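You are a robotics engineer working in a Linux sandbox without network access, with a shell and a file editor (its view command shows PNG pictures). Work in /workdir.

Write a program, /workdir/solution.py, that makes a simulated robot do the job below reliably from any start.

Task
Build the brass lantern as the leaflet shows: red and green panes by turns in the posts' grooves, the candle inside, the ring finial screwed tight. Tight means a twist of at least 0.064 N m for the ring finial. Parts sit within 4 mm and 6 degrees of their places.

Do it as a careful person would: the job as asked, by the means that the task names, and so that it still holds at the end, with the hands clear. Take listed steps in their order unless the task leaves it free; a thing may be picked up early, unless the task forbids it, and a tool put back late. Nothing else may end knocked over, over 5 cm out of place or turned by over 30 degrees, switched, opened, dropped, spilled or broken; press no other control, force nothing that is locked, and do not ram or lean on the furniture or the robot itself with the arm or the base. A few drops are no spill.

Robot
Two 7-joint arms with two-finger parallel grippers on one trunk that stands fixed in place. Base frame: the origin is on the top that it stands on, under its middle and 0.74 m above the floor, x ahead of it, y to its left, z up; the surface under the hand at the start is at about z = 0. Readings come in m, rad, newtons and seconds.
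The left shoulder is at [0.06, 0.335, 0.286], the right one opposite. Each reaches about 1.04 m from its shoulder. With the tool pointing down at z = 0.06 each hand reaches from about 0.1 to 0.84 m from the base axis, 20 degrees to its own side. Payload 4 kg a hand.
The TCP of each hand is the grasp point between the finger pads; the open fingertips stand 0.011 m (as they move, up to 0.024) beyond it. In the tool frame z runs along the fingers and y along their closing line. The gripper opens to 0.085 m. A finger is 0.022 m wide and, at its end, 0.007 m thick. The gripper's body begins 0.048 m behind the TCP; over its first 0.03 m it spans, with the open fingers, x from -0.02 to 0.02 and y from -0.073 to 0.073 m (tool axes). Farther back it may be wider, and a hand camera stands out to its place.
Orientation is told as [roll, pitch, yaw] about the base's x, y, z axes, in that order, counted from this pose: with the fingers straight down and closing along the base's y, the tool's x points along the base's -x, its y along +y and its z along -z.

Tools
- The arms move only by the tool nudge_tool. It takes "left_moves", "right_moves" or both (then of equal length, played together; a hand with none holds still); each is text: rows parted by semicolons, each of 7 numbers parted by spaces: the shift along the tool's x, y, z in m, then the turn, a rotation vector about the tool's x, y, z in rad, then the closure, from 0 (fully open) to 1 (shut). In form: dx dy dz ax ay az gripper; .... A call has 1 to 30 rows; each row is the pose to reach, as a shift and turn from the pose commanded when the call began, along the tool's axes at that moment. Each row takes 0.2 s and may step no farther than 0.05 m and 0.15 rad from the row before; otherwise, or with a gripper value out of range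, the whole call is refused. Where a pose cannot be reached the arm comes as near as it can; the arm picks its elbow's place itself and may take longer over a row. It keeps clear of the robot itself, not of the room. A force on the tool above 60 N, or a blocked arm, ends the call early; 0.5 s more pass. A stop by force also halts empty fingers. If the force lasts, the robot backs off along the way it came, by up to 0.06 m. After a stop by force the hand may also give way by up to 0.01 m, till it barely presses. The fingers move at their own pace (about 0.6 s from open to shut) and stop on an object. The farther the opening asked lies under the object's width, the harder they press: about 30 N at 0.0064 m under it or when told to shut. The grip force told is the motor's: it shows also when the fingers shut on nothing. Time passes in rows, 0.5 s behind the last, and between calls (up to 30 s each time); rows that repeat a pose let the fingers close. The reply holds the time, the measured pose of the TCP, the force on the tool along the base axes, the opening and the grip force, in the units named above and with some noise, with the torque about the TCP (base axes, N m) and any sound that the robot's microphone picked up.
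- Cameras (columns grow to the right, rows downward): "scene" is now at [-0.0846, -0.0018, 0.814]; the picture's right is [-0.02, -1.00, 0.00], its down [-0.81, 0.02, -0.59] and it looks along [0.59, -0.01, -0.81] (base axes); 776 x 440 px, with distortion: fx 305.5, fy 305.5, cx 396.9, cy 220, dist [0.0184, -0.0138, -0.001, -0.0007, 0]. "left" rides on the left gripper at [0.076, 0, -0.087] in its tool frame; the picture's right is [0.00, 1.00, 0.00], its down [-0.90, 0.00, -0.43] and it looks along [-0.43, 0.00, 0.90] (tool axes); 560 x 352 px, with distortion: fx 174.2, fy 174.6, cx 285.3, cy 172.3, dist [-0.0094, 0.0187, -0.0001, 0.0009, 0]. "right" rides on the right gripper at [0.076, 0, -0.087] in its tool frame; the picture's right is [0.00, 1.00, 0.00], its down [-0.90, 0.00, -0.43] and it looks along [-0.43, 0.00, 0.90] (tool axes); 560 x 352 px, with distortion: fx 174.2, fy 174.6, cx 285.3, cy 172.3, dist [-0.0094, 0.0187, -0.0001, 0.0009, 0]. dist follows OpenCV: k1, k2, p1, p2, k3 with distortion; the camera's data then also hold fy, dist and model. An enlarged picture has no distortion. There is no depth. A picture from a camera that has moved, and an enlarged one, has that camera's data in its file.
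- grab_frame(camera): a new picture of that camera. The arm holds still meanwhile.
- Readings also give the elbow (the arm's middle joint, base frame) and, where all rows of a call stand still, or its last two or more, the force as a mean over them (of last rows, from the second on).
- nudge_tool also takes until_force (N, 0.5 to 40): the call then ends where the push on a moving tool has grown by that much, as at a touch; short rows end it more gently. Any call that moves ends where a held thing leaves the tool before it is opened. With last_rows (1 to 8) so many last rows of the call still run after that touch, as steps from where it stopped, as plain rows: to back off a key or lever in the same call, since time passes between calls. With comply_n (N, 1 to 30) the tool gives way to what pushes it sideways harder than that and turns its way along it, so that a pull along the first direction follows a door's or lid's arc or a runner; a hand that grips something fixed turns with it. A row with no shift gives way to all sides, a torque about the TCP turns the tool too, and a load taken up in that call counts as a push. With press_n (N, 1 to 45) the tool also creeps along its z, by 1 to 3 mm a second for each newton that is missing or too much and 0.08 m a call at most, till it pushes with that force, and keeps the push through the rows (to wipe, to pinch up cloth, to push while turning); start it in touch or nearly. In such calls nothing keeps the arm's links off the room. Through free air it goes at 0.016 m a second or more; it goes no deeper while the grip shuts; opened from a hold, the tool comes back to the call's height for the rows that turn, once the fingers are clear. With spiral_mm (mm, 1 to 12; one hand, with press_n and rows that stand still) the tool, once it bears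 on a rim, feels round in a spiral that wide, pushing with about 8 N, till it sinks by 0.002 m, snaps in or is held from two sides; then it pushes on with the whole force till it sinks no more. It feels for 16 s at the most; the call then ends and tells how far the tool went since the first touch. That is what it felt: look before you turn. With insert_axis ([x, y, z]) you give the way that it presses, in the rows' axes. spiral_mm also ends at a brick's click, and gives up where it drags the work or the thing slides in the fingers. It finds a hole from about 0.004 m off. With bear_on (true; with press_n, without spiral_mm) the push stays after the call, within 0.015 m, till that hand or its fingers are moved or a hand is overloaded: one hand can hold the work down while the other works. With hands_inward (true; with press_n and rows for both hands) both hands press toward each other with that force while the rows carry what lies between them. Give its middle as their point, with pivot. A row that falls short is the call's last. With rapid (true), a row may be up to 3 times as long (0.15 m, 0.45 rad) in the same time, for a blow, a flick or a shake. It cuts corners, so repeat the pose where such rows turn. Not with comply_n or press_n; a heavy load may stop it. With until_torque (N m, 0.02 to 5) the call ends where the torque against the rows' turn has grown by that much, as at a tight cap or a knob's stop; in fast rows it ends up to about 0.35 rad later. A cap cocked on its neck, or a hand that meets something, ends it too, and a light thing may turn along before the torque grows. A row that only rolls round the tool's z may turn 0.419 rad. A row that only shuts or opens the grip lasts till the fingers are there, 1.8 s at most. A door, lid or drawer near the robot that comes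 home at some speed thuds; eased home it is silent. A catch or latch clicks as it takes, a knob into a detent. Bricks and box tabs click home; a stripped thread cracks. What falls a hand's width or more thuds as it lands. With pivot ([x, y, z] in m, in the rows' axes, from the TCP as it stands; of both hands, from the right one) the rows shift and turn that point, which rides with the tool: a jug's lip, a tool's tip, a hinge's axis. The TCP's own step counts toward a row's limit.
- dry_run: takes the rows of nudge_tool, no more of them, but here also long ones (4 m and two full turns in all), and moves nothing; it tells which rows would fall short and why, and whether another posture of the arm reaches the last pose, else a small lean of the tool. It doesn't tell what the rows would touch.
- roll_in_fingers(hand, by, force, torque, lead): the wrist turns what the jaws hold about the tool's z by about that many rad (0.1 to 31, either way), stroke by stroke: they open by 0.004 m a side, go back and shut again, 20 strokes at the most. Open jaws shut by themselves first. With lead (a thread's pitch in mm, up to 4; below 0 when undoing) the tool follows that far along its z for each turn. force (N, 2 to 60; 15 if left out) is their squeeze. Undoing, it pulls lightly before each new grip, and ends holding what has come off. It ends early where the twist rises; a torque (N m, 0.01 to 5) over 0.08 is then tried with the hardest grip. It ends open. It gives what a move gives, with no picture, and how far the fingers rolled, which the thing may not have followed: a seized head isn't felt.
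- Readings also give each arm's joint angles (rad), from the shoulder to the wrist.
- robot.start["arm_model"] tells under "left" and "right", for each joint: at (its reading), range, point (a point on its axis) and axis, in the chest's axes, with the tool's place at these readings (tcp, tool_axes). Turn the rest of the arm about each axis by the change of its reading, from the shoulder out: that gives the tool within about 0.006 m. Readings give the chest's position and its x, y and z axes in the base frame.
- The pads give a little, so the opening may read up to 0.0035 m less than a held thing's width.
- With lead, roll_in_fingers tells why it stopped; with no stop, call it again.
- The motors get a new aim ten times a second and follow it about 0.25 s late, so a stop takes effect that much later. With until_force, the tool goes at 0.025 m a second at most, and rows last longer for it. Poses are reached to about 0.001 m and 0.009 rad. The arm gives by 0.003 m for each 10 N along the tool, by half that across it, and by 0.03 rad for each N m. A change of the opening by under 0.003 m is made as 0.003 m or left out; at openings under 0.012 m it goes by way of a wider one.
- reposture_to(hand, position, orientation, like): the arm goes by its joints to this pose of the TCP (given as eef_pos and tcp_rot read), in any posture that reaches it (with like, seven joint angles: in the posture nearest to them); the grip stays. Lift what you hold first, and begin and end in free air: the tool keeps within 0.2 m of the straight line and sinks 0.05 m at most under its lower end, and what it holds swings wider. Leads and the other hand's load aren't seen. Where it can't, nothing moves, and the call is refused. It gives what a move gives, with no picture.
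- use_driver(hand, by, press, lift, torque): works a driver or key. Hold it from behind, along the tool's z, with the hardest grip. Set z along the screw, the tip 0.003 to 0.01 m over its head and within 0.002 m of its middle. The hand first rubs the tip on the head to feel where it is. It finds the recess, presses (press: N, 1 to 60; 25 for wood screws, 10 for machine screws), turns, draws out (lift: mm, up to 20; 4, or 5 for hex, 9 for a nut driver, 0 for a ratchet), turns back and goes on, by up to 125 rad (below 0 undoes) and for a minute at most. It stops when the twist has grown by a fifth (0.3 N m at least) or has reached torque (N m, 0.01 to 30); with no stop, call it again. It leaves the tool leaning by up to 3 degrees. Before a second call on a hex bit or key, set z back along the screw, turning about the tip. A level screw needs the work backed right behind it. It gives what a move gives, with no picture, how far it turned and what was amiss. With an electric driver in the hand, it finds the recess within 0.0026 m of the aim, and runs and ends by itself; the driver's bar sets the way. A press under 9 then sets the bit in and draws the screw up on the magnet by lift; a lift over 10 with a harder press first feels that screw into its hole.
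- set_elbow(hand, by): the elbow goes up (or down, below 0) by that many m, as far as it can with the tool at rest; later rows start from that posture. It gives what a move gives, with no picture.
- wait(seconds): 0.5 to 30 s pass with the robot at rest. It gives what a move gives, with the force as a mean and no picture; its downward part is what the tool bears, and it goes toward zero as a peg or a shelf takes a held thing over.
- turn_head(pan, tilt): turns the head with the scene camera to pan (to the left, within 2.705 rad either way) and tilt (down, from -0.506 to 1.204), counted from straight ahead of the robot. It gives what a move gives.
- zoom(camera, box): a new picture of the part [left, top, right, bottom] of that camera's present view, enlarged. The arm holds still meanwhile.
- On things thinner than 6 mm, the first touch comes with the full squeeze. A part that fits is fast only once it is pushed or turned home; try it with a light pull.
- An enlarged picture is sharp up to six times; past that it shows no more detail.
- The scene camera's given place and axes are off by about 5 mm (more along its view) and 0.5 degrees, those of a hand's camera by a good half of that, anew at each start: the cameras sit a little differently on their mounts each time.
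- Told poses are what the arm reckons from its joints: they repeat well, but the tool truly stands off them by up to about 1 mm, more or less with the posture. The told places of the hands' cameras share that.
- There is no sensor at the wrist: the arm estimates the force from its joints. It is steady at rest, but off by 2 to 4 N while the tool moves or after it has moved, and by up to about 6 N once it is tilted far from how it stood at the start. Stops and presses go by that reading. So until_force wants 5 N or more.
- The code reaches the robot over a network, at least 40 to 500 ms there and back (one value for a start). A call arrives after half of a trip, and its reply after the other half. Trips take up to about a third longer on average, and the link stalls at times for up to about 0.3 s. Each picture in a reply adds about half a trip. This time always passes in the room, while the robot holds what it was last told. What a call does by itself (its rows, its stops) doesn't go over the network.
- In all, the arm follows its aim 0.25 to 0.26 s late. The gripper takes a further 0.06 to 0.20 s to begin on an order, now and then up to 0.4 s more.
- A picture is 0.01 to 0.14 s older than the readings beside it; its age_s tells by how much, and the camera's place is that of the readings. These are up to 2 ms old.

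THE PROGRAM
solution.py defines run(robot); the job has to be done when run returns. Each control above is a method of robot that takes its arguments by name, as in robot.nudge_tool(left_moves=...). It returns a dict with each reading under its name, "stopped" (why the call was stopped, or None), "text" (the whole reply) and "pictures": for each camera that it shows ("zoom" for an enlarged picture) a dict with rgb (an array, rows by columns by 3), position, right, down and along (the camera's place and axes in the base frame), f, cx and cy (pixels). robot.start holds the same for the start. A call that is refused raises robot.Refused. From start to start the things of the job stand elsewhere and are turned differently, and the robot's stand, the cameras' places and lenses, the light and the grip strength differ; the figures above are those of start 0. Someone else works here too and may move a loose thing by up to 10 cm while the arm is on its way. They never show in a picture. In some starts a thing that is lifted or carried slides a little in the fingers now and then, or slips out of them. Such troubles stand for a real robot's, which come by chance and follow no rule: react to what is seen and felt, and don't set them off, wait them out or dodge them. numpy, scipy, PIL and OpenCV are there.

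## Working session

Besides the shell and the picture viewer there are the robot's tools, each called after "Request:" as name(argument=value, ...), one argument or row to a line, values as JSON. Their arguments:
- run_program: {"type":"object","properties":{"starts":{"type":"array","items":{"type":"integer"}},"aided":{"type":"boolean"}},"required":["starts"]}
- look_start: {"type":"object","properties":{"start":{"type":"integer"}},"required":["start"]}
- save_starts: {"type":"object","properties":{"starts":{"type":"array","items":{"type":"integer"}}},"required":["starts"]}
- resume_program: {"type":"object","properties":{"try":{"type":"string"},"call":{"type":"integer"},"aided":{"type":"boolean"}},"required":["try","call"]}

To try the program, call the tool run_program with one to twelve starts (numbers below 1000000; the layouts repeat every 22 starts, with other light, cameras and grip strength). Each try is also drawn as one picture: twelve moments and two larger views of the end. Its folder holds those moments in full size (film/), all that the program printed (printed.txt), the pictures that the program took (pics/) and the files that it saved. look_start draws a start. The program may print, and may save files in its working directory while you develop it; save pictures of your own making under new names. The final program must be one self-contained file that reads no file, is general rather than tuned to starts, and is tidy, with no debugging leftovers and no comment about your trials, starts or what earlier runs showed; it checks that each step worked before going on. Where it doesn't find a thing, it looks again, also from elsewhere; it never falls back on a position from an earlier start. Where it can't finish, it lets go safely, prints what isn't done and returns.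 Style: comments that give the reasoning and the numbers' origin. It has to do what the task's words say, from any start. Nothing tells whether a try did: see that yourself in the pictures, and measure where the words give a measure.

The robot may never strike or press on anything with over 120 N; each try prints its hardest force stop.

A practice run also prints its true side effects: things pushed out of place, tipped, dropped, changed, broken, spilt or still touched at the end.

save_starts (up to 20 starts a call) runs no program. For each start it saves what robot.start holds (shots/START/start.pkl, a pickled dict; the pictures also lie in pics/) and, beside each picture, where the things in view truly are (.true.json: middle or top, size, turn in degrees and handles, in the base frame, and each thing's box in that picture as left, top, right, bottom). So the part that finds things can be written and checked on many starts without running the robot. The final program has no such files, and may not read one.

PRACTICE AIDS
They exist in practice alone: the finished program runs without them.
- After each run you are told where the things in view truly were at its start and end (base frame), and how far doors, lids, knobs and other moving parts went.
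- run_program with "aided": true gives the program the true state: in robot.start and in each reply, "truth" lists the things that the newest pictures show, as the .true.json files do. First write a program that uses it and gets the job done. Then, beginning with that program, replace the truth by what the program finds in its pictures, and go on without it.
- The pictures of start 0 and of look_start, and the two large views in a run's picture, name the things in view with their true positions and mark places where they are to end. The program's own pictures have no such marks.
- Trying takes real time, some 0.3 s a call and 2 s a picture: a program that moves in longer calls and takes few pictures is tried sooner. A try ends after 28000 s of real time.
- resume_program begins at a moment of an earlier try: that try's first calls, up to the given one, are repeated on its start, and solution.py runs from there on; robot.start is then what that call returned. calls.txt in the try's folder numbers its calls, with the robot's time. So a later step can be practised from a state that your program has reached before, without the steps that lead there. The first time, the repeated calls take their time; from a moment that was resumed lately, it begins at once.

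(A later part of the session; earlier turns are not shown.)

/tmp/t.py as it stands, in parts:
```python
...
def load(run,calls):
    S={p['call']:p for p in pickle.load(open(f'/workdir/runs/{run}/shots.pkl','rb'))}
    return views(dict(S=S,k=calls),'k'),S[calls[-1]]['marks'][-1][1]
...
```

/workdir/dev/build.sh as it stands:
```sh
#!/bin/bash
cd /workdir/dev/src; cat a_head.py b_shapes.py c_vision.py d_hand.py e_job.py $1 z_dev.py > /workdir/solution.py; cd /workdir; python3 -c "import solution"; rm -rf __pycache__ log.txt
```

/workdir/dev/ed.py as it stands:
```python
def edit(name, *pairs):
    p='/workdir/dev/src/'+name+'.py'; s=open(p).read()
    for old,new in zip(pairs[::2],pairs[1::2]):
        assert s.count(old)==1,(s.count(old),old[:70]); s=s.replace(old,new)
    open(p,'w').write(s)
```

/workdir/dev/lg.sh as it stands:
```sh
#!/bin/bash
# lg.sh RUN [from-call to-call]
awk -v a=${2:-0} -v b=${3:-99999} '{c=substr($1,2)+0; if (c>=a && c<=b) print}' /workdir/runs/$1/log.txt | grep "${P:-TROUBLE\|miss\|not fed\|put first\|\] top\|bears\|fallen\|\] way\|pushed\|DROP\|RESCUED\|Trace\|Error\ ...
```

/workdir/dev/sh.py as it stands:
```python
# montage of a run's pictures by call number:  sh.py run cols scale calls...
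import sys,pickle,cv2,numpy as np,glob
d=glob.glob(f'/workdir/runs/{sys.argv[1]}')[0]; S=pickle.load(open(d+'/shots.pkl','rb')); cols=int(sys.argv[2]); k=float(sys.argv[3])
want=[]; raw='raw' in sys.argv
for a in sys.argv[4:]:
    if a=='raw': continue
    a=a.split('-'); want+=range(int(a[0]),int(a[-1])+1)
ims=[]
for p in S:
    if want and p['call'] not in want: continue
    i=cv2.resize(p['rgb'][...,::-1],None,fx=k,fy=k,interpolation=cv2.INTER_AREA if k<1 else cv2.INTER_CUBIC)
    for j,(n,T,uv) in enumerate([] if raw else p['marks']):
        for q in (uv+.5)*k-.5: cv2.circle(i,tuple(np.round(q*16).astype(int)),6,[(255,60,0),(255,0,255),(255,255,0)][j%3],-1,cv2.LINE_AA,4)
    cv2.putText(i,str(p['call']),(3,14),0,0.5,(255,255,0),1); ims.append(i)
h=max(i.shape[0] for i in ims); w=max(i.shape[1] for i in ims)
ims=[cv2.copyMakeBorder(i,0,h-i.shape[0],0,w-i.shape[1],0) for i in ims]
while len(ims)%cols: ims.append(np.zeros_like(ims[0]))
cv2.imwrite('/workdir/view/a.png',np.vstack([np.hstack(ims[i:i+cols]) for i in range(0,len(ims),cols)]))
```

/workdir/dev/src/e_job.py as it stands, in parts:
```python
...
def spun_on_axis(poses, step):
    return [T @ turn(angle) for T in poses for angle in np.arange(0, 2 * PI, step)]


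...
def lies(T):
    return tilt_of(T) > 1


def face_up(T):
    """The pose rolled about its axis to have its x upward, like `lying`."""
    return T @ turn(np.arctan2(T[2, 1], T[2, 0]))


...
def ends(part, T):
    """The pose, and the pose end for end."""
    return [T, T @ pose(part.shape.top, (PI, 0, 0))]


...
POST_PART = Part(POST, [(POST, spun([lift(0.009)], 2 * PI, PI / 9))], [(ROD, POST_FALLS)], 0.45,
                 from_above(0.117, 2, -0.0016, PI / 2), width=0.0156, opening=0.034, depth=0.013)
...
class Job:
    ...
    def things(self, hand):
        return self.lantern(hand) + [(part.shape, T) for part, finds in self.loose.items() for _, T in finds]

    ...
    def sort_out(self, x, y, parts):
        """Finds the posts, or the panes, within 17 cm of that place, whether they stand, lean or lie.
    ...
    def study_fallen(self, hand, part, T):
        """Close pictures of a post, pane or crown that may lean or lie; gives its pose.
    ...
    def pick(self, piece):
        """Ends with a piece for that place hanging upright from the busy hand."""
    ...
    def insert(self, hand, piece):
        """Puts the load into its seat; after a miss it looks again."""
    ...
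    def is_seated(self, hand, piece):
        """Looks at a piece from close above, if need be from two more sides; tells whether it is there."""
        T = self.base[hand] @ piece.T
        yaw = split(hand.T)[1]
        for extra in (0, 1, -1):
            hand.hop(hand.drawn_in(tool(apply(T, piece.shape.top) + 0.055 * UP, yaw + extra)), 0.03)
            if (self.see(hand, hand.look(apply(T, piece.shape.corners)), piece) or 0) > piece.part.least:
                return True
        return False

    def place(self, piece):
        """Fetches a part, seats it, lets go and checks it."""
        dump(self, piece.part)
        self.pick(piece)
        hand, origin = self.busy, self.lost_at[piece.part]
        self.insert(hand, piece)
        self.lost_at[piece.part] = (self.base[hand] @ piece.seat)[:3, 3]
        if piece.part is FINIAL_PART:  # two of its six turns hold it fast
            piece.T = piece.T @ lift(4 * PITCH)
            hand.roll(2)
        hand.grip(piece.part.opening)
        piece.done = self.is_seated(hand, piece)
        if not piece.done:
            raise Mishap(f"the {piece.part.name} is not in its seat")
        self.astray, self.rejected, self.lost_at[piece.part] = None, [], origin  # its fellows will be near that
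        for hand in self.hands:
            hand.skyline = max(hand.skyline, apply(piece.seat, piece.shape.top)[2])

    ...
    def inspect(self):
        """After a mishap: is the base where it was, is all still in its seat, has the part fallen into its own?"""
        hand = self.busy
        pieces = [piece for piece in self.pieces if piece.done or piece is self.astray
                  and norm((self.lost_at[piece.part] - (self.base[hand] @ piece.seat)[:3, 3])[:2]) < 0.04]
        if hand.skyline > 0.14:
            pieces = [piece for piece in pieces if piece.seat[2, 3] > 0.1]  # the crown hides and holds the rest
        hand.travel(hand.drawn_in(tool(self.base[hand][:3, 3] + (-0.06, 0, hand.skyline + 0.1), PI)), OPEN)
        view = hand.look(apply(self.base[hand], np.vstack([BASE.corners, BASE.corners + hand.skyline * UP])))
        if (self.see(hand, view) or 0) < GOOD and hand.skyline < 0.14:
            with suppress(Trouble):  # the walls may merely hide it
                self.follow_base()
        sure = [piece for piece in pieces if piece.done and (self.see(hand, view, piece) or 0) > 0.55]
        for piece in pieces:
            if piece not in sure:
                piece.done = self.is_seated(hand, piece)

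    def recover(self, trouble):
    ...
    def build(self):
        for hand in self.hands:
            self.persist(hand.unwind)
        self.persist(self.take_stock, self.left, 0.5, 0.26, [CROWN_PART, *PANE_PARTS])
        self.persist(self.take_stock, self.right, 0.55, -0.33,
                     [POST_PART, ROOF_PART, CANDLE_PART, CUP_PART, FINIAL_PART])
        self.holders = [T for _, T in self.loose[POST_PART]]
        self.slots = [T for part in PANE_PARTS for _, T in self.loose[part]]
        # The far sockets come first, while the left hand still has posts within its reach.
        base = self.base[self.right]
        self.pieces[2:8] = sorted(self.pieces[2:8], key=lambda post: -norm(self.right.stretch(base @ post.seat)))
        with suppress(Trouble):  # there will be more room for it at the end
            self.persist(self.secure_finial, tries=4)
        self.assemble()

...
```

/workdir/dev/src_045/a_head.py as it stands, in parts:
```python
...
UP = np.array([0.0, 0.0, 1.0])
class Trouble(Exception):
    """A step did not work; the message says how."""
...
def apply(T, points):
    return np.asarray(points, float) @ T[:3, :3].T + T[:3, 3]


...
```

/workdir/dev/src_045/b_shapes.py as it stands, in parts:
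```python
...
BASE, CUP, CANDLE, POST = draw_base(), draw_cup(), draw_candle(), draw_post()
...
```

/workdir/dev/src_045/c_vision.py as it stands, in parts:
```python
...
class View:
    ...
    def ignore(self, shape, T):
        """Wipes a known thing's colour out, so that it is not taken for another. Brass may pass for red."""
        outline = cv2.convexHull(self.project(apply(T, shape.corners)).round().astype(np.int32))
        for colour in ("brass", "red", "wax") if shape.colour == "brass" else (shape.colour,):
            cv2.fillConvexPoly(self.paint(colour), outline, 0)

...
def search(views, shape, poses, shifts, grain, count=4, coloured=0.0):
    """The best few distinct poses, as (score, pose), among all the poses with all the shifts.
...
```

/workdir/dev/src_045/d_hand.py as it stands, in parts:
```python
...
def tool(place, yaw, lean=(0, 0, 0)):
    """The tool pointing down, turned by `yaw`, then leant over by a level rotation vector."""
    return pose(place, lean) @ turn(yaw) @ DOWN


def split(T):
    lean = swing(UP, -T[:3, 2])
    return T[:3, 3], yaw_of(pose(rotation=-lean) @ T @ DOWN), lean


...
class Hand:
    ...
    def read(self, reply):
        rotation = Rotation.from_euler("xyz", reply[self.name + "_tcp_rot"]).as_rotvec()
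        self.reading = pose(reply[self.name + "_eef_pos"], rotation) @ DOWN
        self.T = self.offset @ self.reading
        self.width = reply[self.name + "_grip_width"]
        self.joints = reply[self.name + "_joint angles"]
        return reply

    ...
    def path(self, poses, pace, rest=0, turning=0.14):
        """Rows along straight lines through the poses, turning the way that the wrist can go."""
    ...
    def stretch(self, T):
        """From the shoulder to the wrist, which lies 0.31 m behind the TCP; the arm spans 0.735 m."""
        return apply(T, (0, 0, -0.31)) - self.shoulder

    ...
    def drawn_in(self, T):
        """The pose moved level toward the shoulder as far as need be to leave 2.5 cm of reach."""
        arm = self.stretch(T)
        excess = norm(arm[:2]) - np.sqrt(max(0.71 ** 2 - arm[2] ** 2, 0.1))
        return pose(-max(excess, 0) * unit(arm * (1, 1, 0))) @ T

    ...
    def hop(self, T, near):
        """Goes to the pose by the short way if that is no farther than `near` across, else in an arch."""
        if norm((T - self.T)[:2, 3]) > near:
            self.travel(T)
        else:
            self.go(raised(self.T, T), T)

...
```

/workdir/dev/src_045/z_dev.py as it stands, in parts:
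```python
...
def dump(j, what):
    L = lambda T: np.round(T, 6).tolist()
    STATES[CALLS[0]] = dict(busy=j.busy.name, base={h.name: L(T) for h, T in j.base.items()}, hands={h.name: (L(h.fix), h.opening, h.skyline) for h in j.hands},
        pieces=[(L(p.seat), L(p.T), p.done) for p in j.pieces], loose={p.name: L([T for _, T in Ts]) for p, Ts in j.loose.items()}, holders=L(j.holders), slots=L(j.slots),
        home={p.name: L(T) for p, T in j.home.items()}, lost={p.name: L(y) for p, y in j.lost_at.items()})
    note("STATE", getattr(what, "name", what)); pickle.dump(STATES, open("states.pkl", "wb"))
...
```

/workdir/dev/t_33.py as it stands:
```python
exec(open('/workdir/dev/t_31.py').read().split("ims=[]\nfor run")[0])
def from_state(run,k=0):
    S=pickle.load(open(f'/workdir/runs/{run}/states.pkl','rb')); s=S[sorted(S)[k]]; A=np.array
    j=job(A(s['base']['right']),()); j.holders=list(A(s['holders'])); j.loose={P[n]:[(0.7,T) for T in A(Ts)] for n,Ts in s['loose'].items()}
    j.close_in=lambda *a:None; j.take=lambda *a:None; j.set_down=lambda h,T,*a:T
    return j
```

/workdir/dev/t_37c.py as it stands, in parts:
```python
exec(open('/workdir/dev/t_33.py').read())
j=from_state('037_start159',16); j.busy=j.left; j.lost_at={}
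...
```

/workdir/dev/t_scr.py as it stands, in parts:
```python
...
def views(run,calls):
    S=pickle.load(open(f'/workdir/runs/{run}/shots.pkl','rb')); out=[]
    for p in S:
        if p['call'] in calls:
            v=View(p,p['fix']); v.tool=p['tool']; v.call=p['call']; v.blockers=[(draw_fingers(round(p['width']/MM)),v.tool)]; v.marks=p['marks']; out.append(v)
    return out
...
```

```bash
cd /workdir; cat > /tmp/e1.py <<'EOF'
import sys; sys.path.insert(0,'/workdir/dev'); from ed import edit
edit('e_job',
'''        """Looks at a piece from close above, if need be from two more sides; tells whether it is there."""
        T = self.base[hand] @ piece.T
        yaw = split(hand.T)[1]
        for extra in (0, 1, -1):
            hand.hop(hand.drawn_in(tool(apply(T, piece.shape.top) + 0.055 * UP, yaw + extra)), 0.03)
''',
'''        """Looks at a piece from close over all that is built, from up to three sides; tells whether it is there."""
        T, yaw = self.base[hand] @ piece.T, split(hand.T)[1]
        height = max(apply(other.seat, other.shape.top)[2] for other in self.pieces if other.done or other is piece)
        for extra in (0, 1, -1):
            hand.hop(hand.drawn_in(tool((*apply(T, piece.shape.top)[:2], height + 0.055), yaw + extra)), 0.03)
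''',
'''        for piece in pieces:
            if piece not in sure:
                piece.done = self.is_seated(hand, piece)
''',
'''        for piece in pieces[::-1]:
            piece.done = piece in sure or self.is_seated(hand, piece)
            if piece.done:  # what bears it must be there too, and may be hidden by it
                sure += piece.bearers
''',
'''        dump(self, piece.part)
        self.pick(piece)
''',
'''        dump(self, piece.part)
        if piece in self.pieces[:2] and any(post.done for post in self.pieces[2:8]):
            raise Trouble(f"the posts bar the way to the {piece.part.name}'s seat")
        self.pick(piece)
''',
'''        # The far sockets come first, while the left hand still has posts within its reach.
        base = self.base[self.right]
        self.pieces[2:8] = sorted(self.pieces[2:8], key=lambda post: -norm(self.right.stretch(base @ post.seat)))
''',
'''        # The far seats come first, while the left hand still has posts within its reach; and a pane
        # that has to be handed over to the right hand, which is done last, then finds a near one.
        base = self.base[self.right]
        for kind in (slice(2, 8), slice(8, 14, 2), slice(9, 14, 2)):
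            self.pieces[kind] = sorted(self.pieces[kind], key=lambda piece: -norm(self.right.stretch(base @ piece.seat)))
''')
EOF
python3 /tmp/e1.py; P='TROUBLE\|DROP\|way\|STATE\|dry\|out of\|believe\|put' W=200 dev/lg.sh 045_start6 | tail -60
```

```text
[226 432] STATE green pane
[228 434] believe green pane 0.87 tint 0.73 [505.8 239.8   8.6] y88.1 t0.3 [0. 0. 1.]
[237 460] put green pane [ 0.3 -0.9 -0. ]
[240 464] STATE red pane
[248 507] believe red pane 0.83 tint 0.94 [610.6 236.9   7.9] y87.7 t0.4 [0.   0.01 1.  ]
[257 534] put red pane [ 0.4 -0.7  0.3]
[260 536] STATE green pane
[262 541] believe green pane 0.86 tint 0.76 [540.1 238.9   8.1] y87.6 t0.4 [0.   0.01 1.  ]
[265 545] DROP green pane 4 from [539.8 240.1   7.5] y87.6 t0.4
[267 548] TROUBLE the green pane slipped out of the fingers
[275 564] STATE green pane
[281 604] way 1.37 0.05 [499.3 232.9  40.4] y-1.6 t179.5 held [35.   0.  15.5] y-90.0 t90.0 end [475.7 -65.6 255. ] y131.8 t90.0 True
[288 622] believe green pane 0.71 tint 0.93 [472.1 -82.7 219.6] y157.2 t1.2 [0.02 0.01 1.  ]
[290 627] believe green pane 0.71 tint 0.79 [472.5 -83.  218.2] y158.3 t0.9 [0.01 0.01 1.  ]
[298 644]    . nudge r [0.6305 0.045  0.2527] F [1.7, -2.3, 0.8] M [0.39, 0.31, -0.03] w 0.0032 q7 0.679  {'right hand out of reach, approached as far as the arm can': 'row 14 (row 14: joint 4 at its 
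[298 644] TROUBLE the right hand cannot reach its aim
[302 654]    . nudge r [0.5114 0.2063 0.1983] F [-1.2, -0.8, -0.1] M [0.1, 0.03, 0.06] w 0.0032 q7 -2.484  {'right hand out of reach, approached as far as the arm can': 'row 16 (row 16: joint 4 at its
[302 654] TROUBLE the right hand cannot reach its aim
[306 671]    . nudge r [0.5127 0.2094 0.1916] F [0.4, -2.0, -0.9] M [0.21, 0.19, -0.02] w 0.0032 q7 -2.475  {'right hand out of reach, approached as far as the arm can': 'row 16 (row 16: joint 4 at it
[306 671] TROUBLE the right hand cannot reach its aim
[310 686]    . nudge r [0.5101 0.21   0.1917] F [0.5, -1.2, -0.8] M [0.23, 0.2, 0.08] w 0.0032 q7 -2.473  {'right hand out of reach, approached as far as the arm can': 'row 16 (row 16: joint 4 at its 
[310 686] TROUBLE the right hand cannot reach its aim
[314 702]    . nudge r [0.5118 0.205  0.1992] F [-1.0, -1.0, -0.1] M [0.19, -0.03, 0.04] w 0.0032 q7 -2.477  {'right hand out of reach, approached as far as the arm can': 'row 16 (row 16: joint 4 at i
[314 702] TROUBLE the right hand cannot reach its aim
[318 718]    . nudge r [0.5102 0.2089 0.192 ] F [0.0, -1.0, 1.5] M [-0.06, 0.12, 0.01] w 0.0032 q7 -2.471  {'right hand out of reach, approached as far as the arm can': 'row 16 (row 16: joint 4 at its
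[318 718] TROUBLE the right hand cannot reach its aim
[322 736]    . nudge r [0.5132 0.2081 0.1893] F [-2.2, -1.4, 0.3] M [0.14, -0.21, 0.01] w 0.0032 q7 -2.478  {'right hand out of reach, approached as far as the arm can': 'row 16 (row 16: joint 4 at it
[322 736] TROUBLE the right hand cannot reach its aim
[326 752]    . nudge r [0.5104 0.2051 0.1973] F [0.1, -1.0, -1.5] M [0.17, 0.24, 0.17] w 0.0032 q7 -2.475  {'right hand out of reach, approached as far as the arm can': 'row 16 (row 16: joint 4 at its
[326 752] TROUBLE the right hand cannot reach its aim
[330 768]    . nudge r [0.5102 0.2095 0.1905] F [0.5, -0.7, -0.1] M [-0.07, 0.14, 0.02] w 0.0032 q7 -2.47  {'right hand out of reach, approached as far as the arm can': 'row 16 (row 16: joint 4 at its
[330 768] TROUBLE the right hand cannot reach its aim
[334 784]    . nudge r [0.512  0.209  0.1901] F [-0.2, -1.3, -0.3] M [0.04, -0.06, -0.14] w 0.0032 q7 -2.47  {'right hand out of reach, approached as far as the arm can': 'row 16 (row 16: joint 4 at i
[334 784] TROUBLE the right hand cannot reach its aim
[338 799]    . nudge r [0.5097 0.2089 0.1898] F [-0.5, -0.5, 0.9] M [0.11, 0.14, 0.0] w 0.0032 q7 -2.475  {'right hand out of reach, approached as far as the arm can': 'row 16 (row 16: joint 4 at its 
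[338 799] TROUBLE the right hand cannot reach its aim
[340 804]    . nudge r [0.5109 0.2061 0.197 ] F [-0.2, -1.2, -0.4] M [0.23, 0.04, -0.01] w 0.0032 q7 -2.482  {'right hand out of reach, approached as far as the arm can': 'row 7 (row 7: joint 4 at its
[340 804] TROUBLE the right hand cannot reach its aim
[344 820]    . nudge r [0.5103 0.2094 0.1912] F [-0.6, -0.4, 0.0] M [0.05, 0.15, -0.06] w 0.0032 q7 -2.475  {'right hand out of reach, approached as far as the arm can': 'row 16 (row 16: joint 4 at it
[344 820] TROUBLE the right hand cannot reach its aim
[348 836]    . nudge r [0.5118 0.2087 0.1898] F [0.4, -1.9, -0.3] M [0.23, 0.16, 0.05] w 0.0032 q7 -2.471  {'right hand out of reach, approached as far as the arm can': 'row 16 (row 16: joint 4 at its
[348 836] TROUBLE the right hand cannot reach its aim
[352 852]    . nudge r [0.5129 0.2085 0.1894] F [-0.4, -1.6, 0.4] M [0.11, 0.02, 0.14] w 0.0032 q7 -2.47  {'right hand out of reach, approached as far as the arm can': 'row 16 (row 16: joint 4 at its 
[352 852] TROUBLE the right hand cannot reach its aim
[356 868]    . nudge r [0.5104 0.2087 0.1914] F [-0.1, -1.1, 0.7] M [0.32, 0.12, -0.06] w 0.0032 q7 -2.475  {'right hand out of reach, approached as far as the arm can': 'row 16 (row 16: joint 4 at it
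[356 868] TROUBLE the right hand cannot reach its aim
[360 884]    . nudge r [0.5107 0.2095 0.1928] F [-0.4, -1.7, 0.4] M [0.24, 0.05, 0.09] w 0.0032 q7 -2.48  {'right hand out of reach, approached as far as the arm can': 'row 16 (row 16: joint 4 at its 
[360 884] TROUBLE the right hand cannot reach its aim
[364 900]    . nudge r [0.5125 0.2087 0.1895] F [1.4, -1.3, -0.4] M [0.16, 0.31, -0.04] w 0.0032 q7 -2.475  {'right hand out of reach, approached as far as the arm can': 'row 16 (row 16: joint 4 at it
[364 900] TROUBLE the right hand cannot reach its aim
[368 917]    . nudge r [0.5116 0.2085 0.1898] F [0.6, -3.0, -0.2] M [0.38, 0.16, -0.05] w 0.0032 q7 -2.47  {'right hand out of reach, approached as far as the arm can': 'row 16 (row 16: joint 4 at its
[368 917] TROUBLE the right hand cannot reach its aim
[372 932]    . nudge r [0.5105 0.2086 0.1892] F [-0.1, -0.4, 0.4] M [-0.02, 0.1, -0.07] w 0.0032 q7 -2.477  {'right hand out of reach, approached as far as the arm can': 'row 16 (row 16: joint 4 at it
[372 932] TROUBLE the right hand cannot reach its aim
[376 950]    . nudge r [0.5121 0.2091 0.191 ] F [-0.2, -0.4, -1.7] M [0.11, 0.09, -0.03] w 0.0032 q7 -2.477  {'right hand out of reach, approached as far as the arm can': 'row 16 (row 16: joint 4 at i
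[376 950] TROUBLE the right hand cannot reach its aim
[380 967]    . nudge r [0.5115 0.2086 0.1886] F [-0.2, -2.3, 0.0] M [0.2, 0.09, 0.12] w 0.0032 q7 -2.48  {'right hand out of reach, approached as far as the arm can': 'row 16 (row 16: joint 4 at its e
[380 967] TROUBLE the right hand cannot reach its aim
[384 985]    . nudge r [0.511  0.2098 0.1943] F [1.2, -1.3, -1.7] M [0.24, 0.23, 0.18] w 0.0032 q7 -2.475  {'right hand out of reach, approached as far as the arm can': 'row 16 (row 16: joint 4 at its
[384 985] TROUBLE the right hand cannot reach its aim
```

```bash
cd /workdir; python3 dev/sh.py 045_start1 3 0.9 276-286; P='TROUBLE\|DROP\|sorted\|fallen' dev/lg.sh 045_start1 255 300
```

```text
[270 628] DROP post 3 from [478.   80.4 216.7] y-27.5 t0.3
[272 632] TROUBLE the post slipped out of the fingers
[280 649] sorted post 0.51 mid [474.4 111.9  13.8] [0.14 0.99 0.09]
[286 673] fallen post 0.31 mid [477.4 112.2  16.6] [0.16 0.97 0.18] [-0.14 -0.16  0.98]
[286 673] TROUBLE the post is not where it fell
[293 686] sorted post 0.48 mid [479.1 125.1   6.6] [-0.18 -0.98 -0.12]
[300 720] sorted post 0.38 mid [460.5  70.   68.9] [0.01 0.01 1.  ]
```

View /workdir/view/a.png

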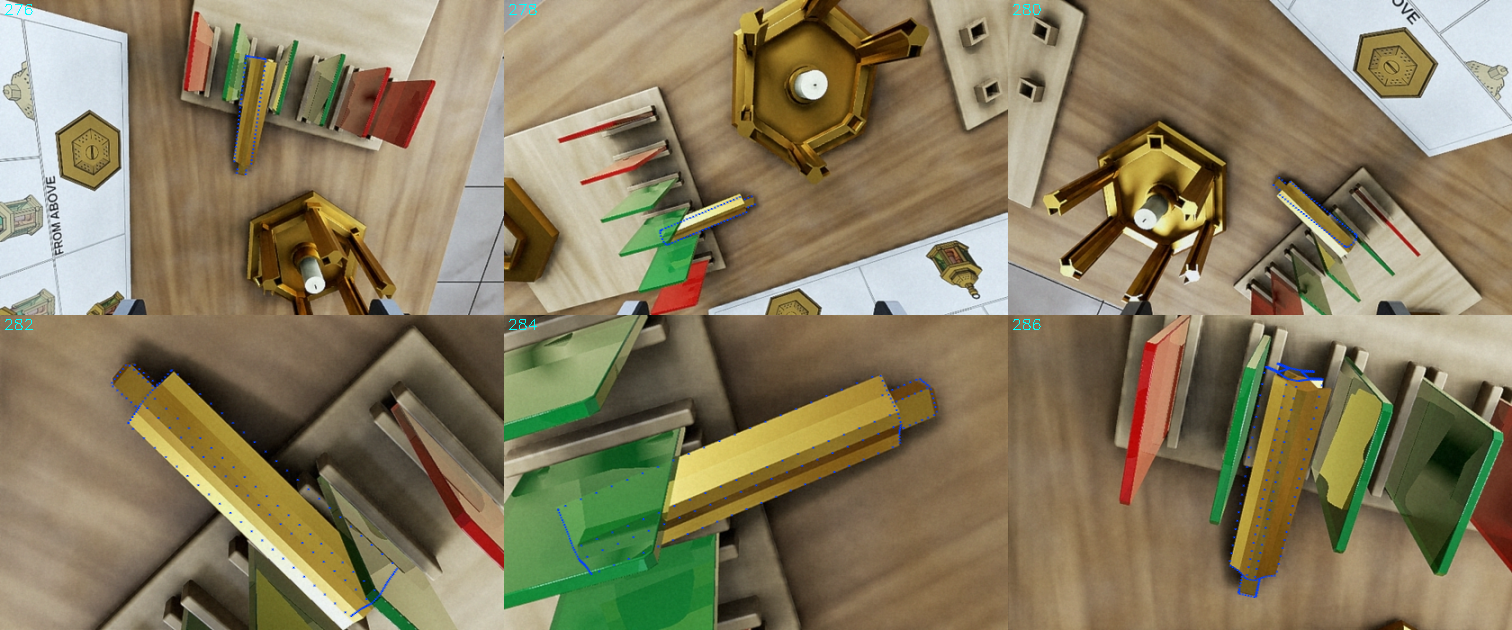

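```bash
cd /workdir; cat dev/src/c_vision.py; cat dev/t_multi.py | head -40
```

```text
# ------------------------------------------------------------------------------------ seeing

class View:
    """An enlarged picture (these have no distortion) with its camera's pose."""

    BINS = 8  # directions of edges that the search tells apart

    def __init__(self, picture, fix=np.eye(4)):
        self.rgb, self.f = picture["rgb"], picture["f"]
        self.centre = np.array([picture["cx"], picture["cy"]])
        self.size = np.array(self.rgb.shape[1::-1])
        axes = np.array([picture["right"], picture["down"], picture["along"]]).T
        self.told = pose(picture["position"], Rotation.from_matrix(axes).as_rotvec())
        self.T = self.told @ fix
        self.blockers = []  # (shape, pose) of what may stand before the thing looked for
        self.fresh = np.ones(self.rgb.shape[:2], np.uint8)  # 0 on edges that are accounted for
        self.cache = {}

    def pixels(self, points):
        """Where points in the camera's frame show."""
        return self.centre + self.f * points[..., :2] / np.maximum(points[..., 2:], 1e-3)

    def project(self, points):
        return self.pixels(apply(inv(self.T), points))

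    def shows(self, pixels):
        inside = (pixels > 3) & (pixels < self.size - 4)
        return inside[..., 0] & inside[..., 1]

    def sample(self, image, pixels):
        u, v = np.moveaxis(np.clip(pixels + 0.5, 0, self.size - 1).astype(int), -1, 0)
        return image[v, u] * self.shows(pixels)

    def gradients(self, blur):
        """Of each colour, relative to the brightness there, so that shade does not matter.

        Differences of hue count double: they part brass from wood, and shadows have none.
        """
        if blur not in self.cache:
            image = self.rgb.astype(np.float32)
            light = cv2.GaussianBlur(image.mean(2), (0, 0), 3 * blur)[..., None] + 40
            image = cv2.GaussianBlur(image, (0, 0), blur)
            image = 2 * image - image.mean(2, keepdims=True)
            self.cache[blur] = [cv2.Sobel(image, -1, k, 1 - k, scale=blur / 8) / light for k in (1, 0)]
        return self.cache[blur]

    @staticmethod
    def contrast(gx, gy, normals):
        """The square of the gradient across an edge, less what runs along it."""
        nx, ny = normals[..., :1], normals[..., 1:]
        across, along = ((gx * nx + gy * ny) ** 2).sum(-1), ((gy * nx - gx * ny) ** 2).sum(-1)
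        return np.maximum(across - 2 * along, 0)

    @staticmethod
    def belief(contrast):
        """0 to 1; wood grain stays well under a gradient of 0.08, true edges lie over it."""
        return contrast / (contrast + 0.08 ** 2)

    def edge_maps(self, spread):
        """For each direction, how well an edge shows within `spread` pixels."""
        if ("edges", spread) not in self.cache:
            gx, gy = self.gradients(1 if spread < 5 else 2)
            disc = cv2.getStructuringElement(cv2.MORPH_ELLIPSE, (spread | 1, spread | 1))
            maps = []
            for angle in np.arange(self.BINS) * PI / self.BINS:
                normal = np.array([np.cos(angle), np.sin(angle)], np.float32)
                edges = cv2.dilate(self.belief(self.contrast(gx, gy, normal)), disc)
                maps.append(cv2.GaussianBlur(edges, (0, 0), 0.3 * spread))
            self.cache["edges", spread] = np.array(maps)
        return self.cache["edges", spread]

    def paint(self, colour):
        """0 to 1 for each pixel: has it that colour? The picture's median, wood, sets the balance."""
        if colour not in self.cache:
            r, g, b = np.log(cv2.GaussianBlur(self.rgb.astype(np.float32), (0, 0), 0.8) + 6).transpose(2, 0, 1)
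            wood = max(np.median((r + g) / 2 - b), 0.2)
            yellow, red, light = (r + g) / 2 - b - wood, r - g - np.median(r - g), g - np.median(g)
            shades = {"brass": yellow / 0.4 - 0.5, "red": red / 0.3 - 0.5, "green": -red / 0.25 - 0.6,
                      "wax": np.minimum(-yellow / wood / 0.3 - 1.3, light / 0.3 + 1)}
            self.cache.update({name: np.clip(shade, 0, 1) for name, shade in shades.items()})
        return self.cache[colour]

    def count_glare(self, colour):
        """A pane that lies flat may mirror a lamp; what is white then counts as nearly its colour."""
        if colour in PANES:
            self.paint(colour)[(self.paint("wax") == 1) & (self.rgb.min(2) > 200)] = 0.7

    def ignore(self, shape, T):
        """Wipes a known thing's colour out, so that it is not taken for another. Brass may pass for red."""
        outline = cv2.convexHull(self.project(apply(T, shape.corners)).round().astype(np.int32))
        for colour in ("brass", "red", "wax") if shape.colour == "brass" else (shape.colour,):
            cv2.fillConvexPoly(self.paint(colour), outline, 0)

    def explain(self, shape, T):
        """Uses up a known thing's edges, to 2.5 mm either side. Only panes let others show through."""
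        _, points, _ = self.edges(shape, inv(self.T) @ T)
        for (u, v), depth in zip(self.pixels(points), points[:, 2]):
            cv2.circle(self.fresh, (round(u), round(v)), round(0.0025 * self.f / depth), 0, -1)
        if shape.colour not in PANES:
            self.blockers.append((shape, T))

    def tint(self, colour):
        """For each pixel, how much of the colour there is within 3 pixels of it."""
        return cv2.dilate(self.paint(colour), np.ones((7, 7)))

    def edges(self, shape, T):
        """The edge points in sight of a shape posed at T in the camera's frame.

        Gives their numbers, their places in that frame and their normals in the picture.
        """
        eye = inv(T)[:3, 3]
        own = shape.outline(eye)
        points = apply(T, own)
        pixels = self.pixels(points)
        run = self.pixels(points + 1e-4 * shape.tangents @ T[:3, :3].T) - pixels
        # An edge seen nearly end on (under a quarter of its length) has no direction to speak of.
        seen = (points[:, 2] > 0.02) & self.shows(pixels) & (norm(run, axis=1) * points[:, 2] > 0.25e-4 * self.f)
        seen[seen] = ~shape.hides(own[seen], eye)
        for other, place in self.blockers:
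            to_other = inv(place) @ self.T
            seen[seen] = ~other.hides(apply(to_other, points[seen]), to_other[:3, 3])
        return np.flatnonzero(seen), points[seen], unit(run[seen])[:, ::-1] * (-1, 1)


def match(view, shape, T, shifts, grain, coloured):
    """How well the shape fits the picture at T moved by each of the shifts, to within `grain`."""
    to_camera = inv(view.T)
    middle = shifts.mean(0)
    seen_at = to_camera @ pose(middle) @ T
    _, points, normals = view.edges(shape, seen_at)
    if len(points) < 12:
        return np.full(len(shifts), np.nan)
    every = len(points) // 150 + 1
    points, normals = points[::every], normals[::every]
    scale = view.f / np.median(points[:, 2])
    pixels = view.pixels(points + ((shifts - middle) @ to_camera[:3, :3].T)[:, None])
    u, v = np.moveaxis(np.clip(pixels + 0.5, 0, view.size - 1).astype(int), -1, 0)
    bins = np.round(np.arctan2(normals[:, 1], normals[:, 0]) / PI * view.BINS).astype(int) % view.BINS
    score = (view.edge_maps(max(2, round(grain * scale)))[bins, v, u] * view.fresh[v, u]).mean(1)
    if coloured:
        # The colour should lie just inside the outline and not just outside it.
        beside = np.vstack([normals, -normals]) * 1.2 * grain * scale
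        far = 2 * np.vstack([points, points])
        far[:, :2] += beside * far[:, 2:] / view.f
        inside = shape.hides(apply(inv(seen_at), far), inv(seen_at)[:3, 3])
        paint = view.sample(view.paint(shape.colour), np.hstack([pixels, pixels]) + beside)
        # A thing seen edge on has next to no inside; then its colour on the outline counts instead.
        on_outline = view.sample(view.paint(shape.colour), pixels).mean(1)
        within = (paint[:, inside].sum(1) + 10 * on_outline) / (inside.sum() + 10)
        score = (score + within - paint[:, ~inside].sum(1) / max((~inside).sum(), 1)) / 2
    return score


def agreement(views, shape, T, grain):
    """How well the shape's edges and colour fit all the pictures at T."""
    return np.nan_to_num([match(view, shape, T, np.zeros((1, 3)), grain, True) for view in views]).mean()


def search(views, shape, poses, shifts, grain, count=4, coloured=0.0):
    """The best few distinct poses, as (score, pose), among all the poses with all the shifts.

    With `coloured` the shape's colour counts, and must show on that share of its outline in each picture.
    """
    found, tints = [], [(view, view.tint(shape.colour)) for view in views if coloured]
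    for T in poses:
        live = shifts
        for (view, tint), (count_of_marks, least) in product(tints, ((3, 0.4 * coloured), (15, coloured))):
            marks = apply(T, shape.points[::len(shape.points) // count_of_marks])
            live = live[view.sample(tint, view.project(marks + live[:, None])).mean(1) > least]
        # Which edges are in sight is worked out anew for each square of 6 cm.
        squares = np.round(live / 0.06) @ (1, 100, 10000)
        for square in np.unique(squares):
            near = live[squares == square]
            scores = np.nan_to_num([match(view, shape, T, near, grain, coloured) for view in views]).mean(0)
            found += [(scores[k], pose(near[k]) @ T) for k in np.argsort(-scores)[:6]]
    best = []
    for score, T in sorted(found, key=lambda f: -f[0]):
        if all(mismatch(shape, T, other) > 2 * grain for _, other in best):
            best.append((score, T))
            if len(best) == count:
                break
    return best


def alike(shape, T, like):
    """Of the poses that leave the shape where T has it, the one turned most like `like`."""
    between = inv(T) @ like
    angle = np.arctan2(between[1, 0] - between[0, 1], between[0, 0] + between[1, 1])
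    return T @ turn(angle - wrap(angle, shape.period) if shape.period else angle)


def mismatch(shape, A, B):
    """How far the farthest corner of the shape moves between two poses."""
    return norm(apply(alike(shape, A, B), shape.corners) - apply(B, shape.corners), axis=1).max()


def fit(views, shape, model, sigma, widths, x=None):
    """Draws the shape's edges onto the pictures' edges; gives the unknowns and a score of 0 to 1.

    model(x, view) is the shape's pose in that camera's frame, sigma how far each unknown may be
    from 0. Each edge point is pulled by all edges across it, weighted by a bell whose width (mm)
    shrinks step by step, so that no single wrong edge decides.
    """
    sigma = np.array(sigma, float)
    x = np.zeros(len(sigma)) if x is None else x
    score = 0.0
    for width in widths:
        slopes, offsets, beliefs = [], [], []
        for view in views:
            numbers, points, normals = view.edges(shape, model(x, view))
            if len(numbers) < 6:
                continue
            pixels = view.pixels(points)
            bell = max(width * MM * view.f / np.median(points[:, 2]), 0.9)
            moved = [model(x + 1e-3 * step, view) for step in np.diag(sigma)]
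            slopes.append(np.column_stack([
                ((view.pixels(apply(T, shape.outline(inv(T)[:3, 3])[numbers])) - pixels) * normals).sum(1)
                for T in moved]) * 1e3 / bell)
            across = np.linspace(-3, 3, 25)
            u, v = np.moveaxis(pixels[:, None] + bell * across[:, None] * normals[:, None], -1, 0).astype("f")
            gx, gy = (cv2.remap(g, u, v, cv2.INTER_LINEAR)
                      for g in view.gradients(max(1, 2 ** round(np.log2(bell / 4)))))
            g = np.sqrt(view.contrast(gx, gy, normals[:, None]))
            before, here, after = g[:, :-2], g[:, 1:-1], g[:, 2:]
            apex = 0.5 * (before - after) / np.minimum(before - 2 * here + after, -1e-9)
            offsets.append(across[1:-1] + np.clip(apex, -0.5, 0.5) * (across[1] - across[0]))
            beliefs.append(((here > before) & (here >= after)) * view.belief(here ** 2))
        if not slopes:
            return x, 0.0
        slopes, offsets, beliefs = np.vstack(slopes), np.vstack(offsets), np.vstack(beliefs)
        step = np.zeros(len(x))
        for _ in range(8):
            pull = beliefs * np.exp(-0.5 * (offsets - (slopes @ step)[:, None]) ** 2)
            support = pull.sum(1)
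            pull /= (support + 0.15)[:, None]  # 0.15 stands for "this edge does not show"
            pull *= min(1, 40 / len(pull))  # neighbours err alike, so all count as 40 at most
            step = np.linalg.solve(slopes.T @ (slopes * pull.sum(1)[:, None]) + np.eye(len(x)),
                                   slopes.T @ (pull * offsets).sum(1) - x / sigma)
        x = x + step * sigma
        score = np.minimum(support, 1).mean()
    return x, score


def refine(views, shape, T, sigma, widths=(1, 0.7, 0.5, 0.4, 0.3), frame=None, start=None):
    """Fits a pose near T; sigma holds three shifts and three turns, along and about the frame's axes."""
    frame = pose(T[:3, 3]) if frame is None else frame
    inner = inv(frame) @ T
    cameras = {view: inv(view.T) @ frame for view in views}
    x = None
    if start is not None:
        moved = inv(frame) @ start @ inv(inner)
        x = np.r_[moved[:3, 3], rotation_of(moved)]
    x, score = fit(views, shape, lambda x, view: cameras[view] @ pose(x[:3], x[3:]) @ inner, sigma, widths, x)
    return score, frame @ pose(x[:3], x[3:]) @ inner


def locate(views, shape, T, poses, shifts, sigma, frame=None):
    """Searches close pictures round T to 1.5 mm, fits the best few finds and gives the best one."""
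    fits = [refine(views, shape, T, sigma, frame=frame, start=alike(shape, find, T))
            for _, find in search(views, shape, poses, shifts, 0.0015)]
    return max(fits, key=lambda f: f[0])

exec(open('/workdir/dev/t_set.py').read())
word=sys.argv[1]; only=sys.argv[2:]
P={p.name:p for p in (CUP_PART,CANDLE_PART,POST_PART,*PANE_PARTS,CROWN_PART,ROOF_PART,FINIAL_PART)}
def mock(s):
    j=Job.__new__(Job); hs=[]
    for n in ('left','right'):
        h=Hand.__new__(Hand); h.name=n; h.side=1 if n=='left' else -1; h.shoulder=np.array([0.06,0.335*h.side,0.286]); h.T=tool((0.5,0.3*h.side,0.3),PI); h.load=None; h.skyline=0.13; h.reaches=lambda *a:True; hs.append(h)
    j.hands=j.left,j.right=hs; j.busy=getattr(j,s['hand']); j.pieces=leaflet(); j.base={h:s['base'] for h in hs}
    j.loose={p:[(0.7,T) for T in s['others'].get(n,[])] for n,p in P.items()}; j.rejected=[]; j.tried=[]; j.holders=s['holders']; j.attempt=0
    if s['word']=='pane':
        for p in j.pieces[:8]: p.done=True
        j.loose[POST_PART]=[]
    return j
ims=[]; VERBOSE=False
for s in sets():
    if s['word']!=word or only and s['name'] not in only: continue
    vs=views(s,'wide'); t=time.time(); j=mock(s); j.look_round=lambda *a:vs
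    parts=[POST_PART] if word=='post' else PANE_PARTS
    for p in j.pieces[:8]: p.done=False
    j.sort_out(*s['rack'][:2],parts); line=''
    for part in parts:
      for m,U in j.loose[part]:
        tr=[x for x in s['truth'] if word=='post' or x['name']==part.name]
        mid=apply(U,part.shape.middle); x=min(tr,key=lambda x:norm(mid-x['centre'])); d=norm(mid-x['centre'])*1000
        line+=' | %s%.2f d%.0f t%.0f/%d'%('' if d<6 else 'X ',m,d,np.degrees(tilt_of(U)),x['tilt'])
    print(s['name'],'t%.0f'%(time.time()-t),line,flush=True)
    pickle.dump({p.name:j.loose[p] for p in parts},open(f'/tmp/loose_{s["name"]}.pkl','wb'))
    ims+=[draw(v,0.8,s['name']) for v in vs]
pickle.dump(ims,open(f'/tmp/ims_{word}.pkl','wb'))
```

```bash
cd /workdir; dev/build.sh; cat dev/t_set.py; cat > dev/t_46.py <<'EOF'
exec(open('/workdir/dev/t_33.py').read())
run='045_start1'
S=pickle.load(open(f'/workdir/runs/{run}/states.pkl','rb')); print(sorted(S))
def state(run,call):
    S=pickle.load(open(f'/workdir/runs/{run}/states.pkl','rb')); ks=[k for k in sorted(S) if k<=call]
    j=from_state(run,len(ks)-1); s=S[ks[-1]]; old=list(j.pieces)
    for k,(seat,T,done) in enumerate(s['pieces']):
        p=j.pieces[k]=min(old,key=lambda p:norm(p.seat-np.array(seat))); p.T,p.done=np.array(T),done
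    j.slots=list(np.array(s['slots'])); j.busy=getattr(j,s['busy'])
    return j
if __name__=='__main__':
  for block in (0,1):
    j=state(run,276); j.loose[POST_PART]=[]; vs=load(run,(276,278,280)); j.look_round=lambda *a:vs
    if block:
        for v in vs: v.blockers+=j.things(j.busy)
    j.sort_out(0.478,0.08,[POST_PART])
    if not j.loose[POST_PART]: continue
    _,T=j.loose[POST_PART].pop()
    vc=load(run,(282,284,286)); j.look_round=lambda *a:vc
    if block:
        for v in vc: v.blockers+=j.things(j.busy)
    try: j.study_fallen(j.busy,POST_PART,T)
    except Trouble as e: print(e)
EOF
python3 dev/t_46.py 2>&1 | tail -20
```

```text
import sys,pickle,glob,time,importlib.util,numpy as np,cv2,os
os.chdir('/tmp'); src=''.join(open(f'/workdir/dev/src/{n}.py').read() for n in ('a_head','b_shapes','c_vision','d_hand','e_job'))
exec(src)
np.set_printoptions(precision=3,suppress=True,linewidth=200)
def note(*a): print('   ',*a) if VERBOSE else None
VERBOSE=True
def show(T): return "%s y%.1f t%.1f" % ((T[:3, 3] * 1000).round(1), np.degrees(yaw_of(T)), np.degrees(tilt_of(T)))
def mark(views, shape, T):
    for v in views: v.marks.append((shape.name, T, v.pixels(v.edges(shape, inv(v.T) @ T)[1])))
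def sets(pat='028_*'):
    for d in sorted(glob.glob('/workdir/runs/'+pat)):
        S={p['call']:p for p in pickle.load(open(d+'/shots.pkl','rb'))}
        for k,s in enumerate(pickle.load(open(d+'/sets.pkl','rb'))):
            s['name']=d.split('start')[1]+'.'+str(k); s['S']=S; yield s
def views(s,key):
    out=[]
    for c in s[key]:
        p=s['S'][c]; v=View(p,p['fix']); v.tool=p['tool']; v.blockers=[(draw_fingers(round(p['width']/MM)),v.tool)]; v.marks=[]; out.append(v)
    return out
def draw(v,k=1.0,text=''):
    i=cv2.resize(v.rgb[...,::-1],None,fx=k,fy=k,interpolation=cv2.INTER_AREA if k<1 else cv2.INTER_CUBIC)
    for j,(n,T,uv) in enumerate(v.marks):
        for q in (uv+.5)*k-.5: cv2.circle(i,tuple(np.round(q*16).astype(int)),6,[(255,60,0),(255,0,255),(255,255,0)][j%3],-1,cv2.LINE_AA,4)
    cv2.putText(i,text,(3,14),0,0.5,(255,255,0),1); return i
def sheet(ims,cols):
    h=max(i.shape[0] for i in ims); w=max(i.shape[1] for i in ims)
    ims=[cv2.copyMakeBorder(i,0,h-i.shape[0],0,w-i.shape[1],0) for i in ims]
    while len(ims)%cols: ims.append(np.zeros_like(ims[0]))
    cv2.imwrite('/workdir/view/a.png',np.vstack([np.hstack(ims[i:i+cols]) for i in range(0,len(ims),cols)]))
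[113, 127, 138, 156, 171, 183, 198, 210, 222, 234, 247, 280, 332, 378, 424, 470, 516, 562, 608, 654, 700]
Traceback (most recent call last):
  File "/workdir/dev/t_46.py", line 16, in <module>
    j.sort_out(0.478,0.08,[POST_PART])
    ~~~~~~~~~~^^^^^^^^^^^^^^^^^^^^^^^^
  File "<string>", line 1214, in sort_out
  File "<string>", line 1113, in use
  File "<string>", line 1119, in park
  File "<string>", line 835, in travel
  File "<string>", line 779, in go
  File "<string>", line 757, in send
AttributeError: 'Hand' object has no attribute 'robot'
```

```bash
cd /workdir; grep -n "def draw_post" -A32 dev/src/b_shapes.py; grep -n "^ROD\|^POST\|^HOLDER\|def draw_pane" -A3 dev/src/b_shapes.py; grep -h "\] fallen post" runs/0[34]*/log.txt | awk '{print $5}' | sort | tr '\n' ' '
```

```text
159:def draw_post():
160-    """The flat back faces +x, the two grooves lie 60 degrees to either side of -x."""
161-    s = Shape("post")
162-    half = np.array([(6.45, 2.05), (1.5, 6.8), (-1.65, 12.2), (-2.55, 11.5), (0.55, 6.25),
163-                     (-5.75, 2.75), (-8.7, 8.0), (-9.6, 7.4), (-6.75, 2.2)])
164-    section = np.vstack([half, half[::-1] * (1, -1)])
165-    s.loops(level(section, 117), step=0.8)
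166-    s.loops(level(section, 13), rectangle(4.5, 4.5, 1), step=1.5)
167-    s.lines(rectangle(4.5, 4.5, 1), rectangle(4.5, 4.5, 13))
168-    upright = section[[0, 2, 7, 10, 15, 17]]
169-    s.lines(level(upright, 13), level(upright, 117), step=5)
170-    for piece in ([0, 1, 4, 5, 8, 9, 12, 13, 16, 17], [1, 2, 3, 4], [5, 6, 7, 8],
171-                  [9, 10, 11, 12], [13, 14, 15, 16]):
172-        s.solid([level(section[piece], 13), level(section[piece], 117)])
173-    s.solid([rectangle(4.5, 4.5, 0), rectangle(4.5, 4.5, 13)])
174-    return s
175-
176-
177-def draw_rod():
178-    """A post as it looks from afar, whichever way it faces."""
179-    s = Shape("post", step=4, period=0)
180-    s.circle(9.5, 117)
181-    s.barrel(9.5, 13, 117)
182-    s.barrel(5, 0, 13)
183-    s.solid([ring(9.5, 13), ring(9.5, 117)])
184-    s.solid([ring(5, 0), ring(5, 13)])
185-    return s
186-
187-
188-def draw_pane(colour, close):
189-    """It is 50 wide along x, 3 thick and 100 tall, with its corners cut by 2.
190-
191-    Close over it the camera sees it edge on. Then only the short edges at its corners tell
188:def draw_pane(colour, close):
189-    """It is 50 wide along x, 3 thick and 100 tall, with its corners cut by 2.
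190-
191-    Close over it the camera sees it edge on. Then only the short edges at its corners tell
--
295:ROD, MOUTH, HOLDER, WRIST = draw_rod(), draw_mouth(), draw_holder(), draw_wrist()
296-PANES = {colour: draw_pane(colour, True) for colour in ("red", "green")}
297-
0.31 0.52 0.55 0.57 0.57 0.6 0.6 0.6 0.61 0.61 0.61 0.62 0.62 0.63 0.63 0.64 0.64 0.65 0.66 0.66 0.66 0.66 0.66 0.66 0.66 0.67 0.67 0.67 0.67 0.67 0.67 0.67 0.67 0.68 0.69 0.69 0.71 0.71 0.72 
```

```bash
cd /workdir; sed -i 's/    j.slots=list(np.array(s\[.slots.\])); j.busy=getattr(j,s\[.busy.\])/&; j.use=lambda h:h/' dev/t_46.py; sed -i 's/^def mark(views/def dump(*a): pass\ndef mark(views/' dev/t_set.py; python3 dev/t_46.py 2>&1 | tail -20
```

```text
[113, 127, 138, 156, 171, 183, 198, 210, 222, 234, 247, 280, 332, 378, 424, 470, 516, 562, 608, 654, 700]
    sorted post 0.51 mid [474.5 112.   14. ] [0.14 0.99 0.09]
    fallen post 0.31 mid [477.4 112.2  16.6] [0.16 0.97 0.18] [-0.14 -0.16  0.98]
the post is not where it fell
    sorted post 0.55 mid [474.7 111.8  15.1] [0.14 0.98 0.1 ]
    fallen post 0.66 mid [478.7 111.5  20.3] [0.2  0.95 0.26] [-0.12 -0.24  0.96]
```

```bash
cd /workdir; cat > /tmp/e2.py <<'EOF'
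import sys; sys.path.insert(0,'/workdir/dev'); from ed import edit
edit('e_job',
'''            poses = spun_on_axis(ends(part, T)[:1 + lies(T)], 0.2)
            for view in views:
                view.blockers += [(shape, U) for _, U in self.loose[part]]
''',
'''            poses = spun_on_axis(ends(part, T)[:1 + lies(T)], 0.2)
            shifts = np.vstack([shifts + h * face_up(T)[:3, 0] for h in (-0.004, 0, 0.004)])
            for view in views:
                view.blockers += self.things(hand)
''',
'''        for view, (shape, T) in product(views, self.things(hand)):
            view.ignore(shape, T)

        def finds(''',
'''        for view, (shape, T) in product(views, self.things(hand)):
            view.ignore(shape, T)
            if POST_PART in parts:  # it may lie between the panes, through which it shows only faintly
                view.blockers.append((shape, T))

        def finds(''')
EOF
python3 /tmp/e2.py
cat > dev/t_47.py <<'EOF'
__name__='x'; exec(open('/workdir/dev/t_46.py').read())
import re
from multiprocessing import Pool
cases=[]
for d in sorted(glob.glob('/workdir/runs/04[35]_*')+glob.glob('/workdir/runs/03[357]_*')):
    if not os.path.exists(d+'/shots.pkl'): continue
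    L=open(d+'/log.txt').read().split('\n'); run=os.path.basename(d)
    for i,l in enumerate(L):
        if '] fallen post' in l:
            c=int(l[1:].split()[0]); prev=[x for x in L[:i] if '] sorted post' in x]
            if not prev: continue
            cw=int(prev[-1][1:].split()[0])
            if c-cw<12: cases.append((run,cw,c,[x.split('] ',1)[1] for x in prev if x.startswith(f'[{cw} ')],l.split('] ',1)[1]))
def one(case):
    global note
    run,cw,c,olds,old=case; out=[f'{run} {cw} OLD '+' ; '.join(o[12:17] for o in olds)+' -> '+old[12:70]]
    note=lambda *a: out.append('      '+' '.join(str(x) for x in a)[:80])
    try:
        calls=[p['call'] for p in pickle.load(open(f'/workdir/runs/{run}/shots.pkl','rb'))]
        w=[k for k in calls if k<=cw][-3:]; cl=[k for k in calls if k<=c][-3:]
        j=state(run,cw-1); vs=load(run,w); j.look_round=lambda *a:vs
        mid=np.array([float(x) for x in re.search(r'mid \[(.*?)\]',old).group(1).split()])/1000
        xy=np.mean([v.tool[:2,3] for v in vs],0)
        n=len(olds); j.loose[POST_PART]=[f for f in j.loose[POST_PART] if norm(f[1][:2,3]-xy)<0.17 ]
        out_of=[f for f in j.loose[POST_PART]]
        j.wanted=lambda part: n-len(j.loose[part])
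        t=time.time(); j.sort_out(*xy,[POST_PART]); t1=time.time()-t
        k=min(range(len(j.loose[POST_PART])),key=lambda k:norm(apply(j.loose[POST_PART][k][1],POST.middle)-mid))
        _,T=j.loose[POST_PART].pop(k); vc=load(run,cl); j.look_round=lambda *a:vc; t=time.time()
        j.study_fallen(j.busy,POST_PART,T); out.append('      t %.0f %.0f'%(t1,time.time()-t))
    except Exception as e: out.append('      EXC '+repr(e))
    return '\n'.join(out)
print(len(cases))
with Pool(os.cpu_count()) as p:
    for o in p.imap(one,cases[-16:]): print(o,flush=True)
EOF
nproc; OMP_NUM_THREADS=1 timeout 560 python3 dev/t_47.py 2>&1 | tail -130
```

```text
2
[113, 127, 138, 156, 171, 183, 198, 210, 222, 234, 247, 280, 332, 378, 424, 470, 516, 562, 608, 654, 700]
18
Traceback (most recent call last):
  File "/workdir/dev/t_47.py", line 35, in <module>
    for o in p.imap(one,cases[-16:]): print(o,flush=True)
             ~~~~~~^^^^^^^^^^^^^^^^^
_pickle.PicklingError: Can't pickle <function one at 0x7fb08bbd1580>: import of module 'x' failed
```

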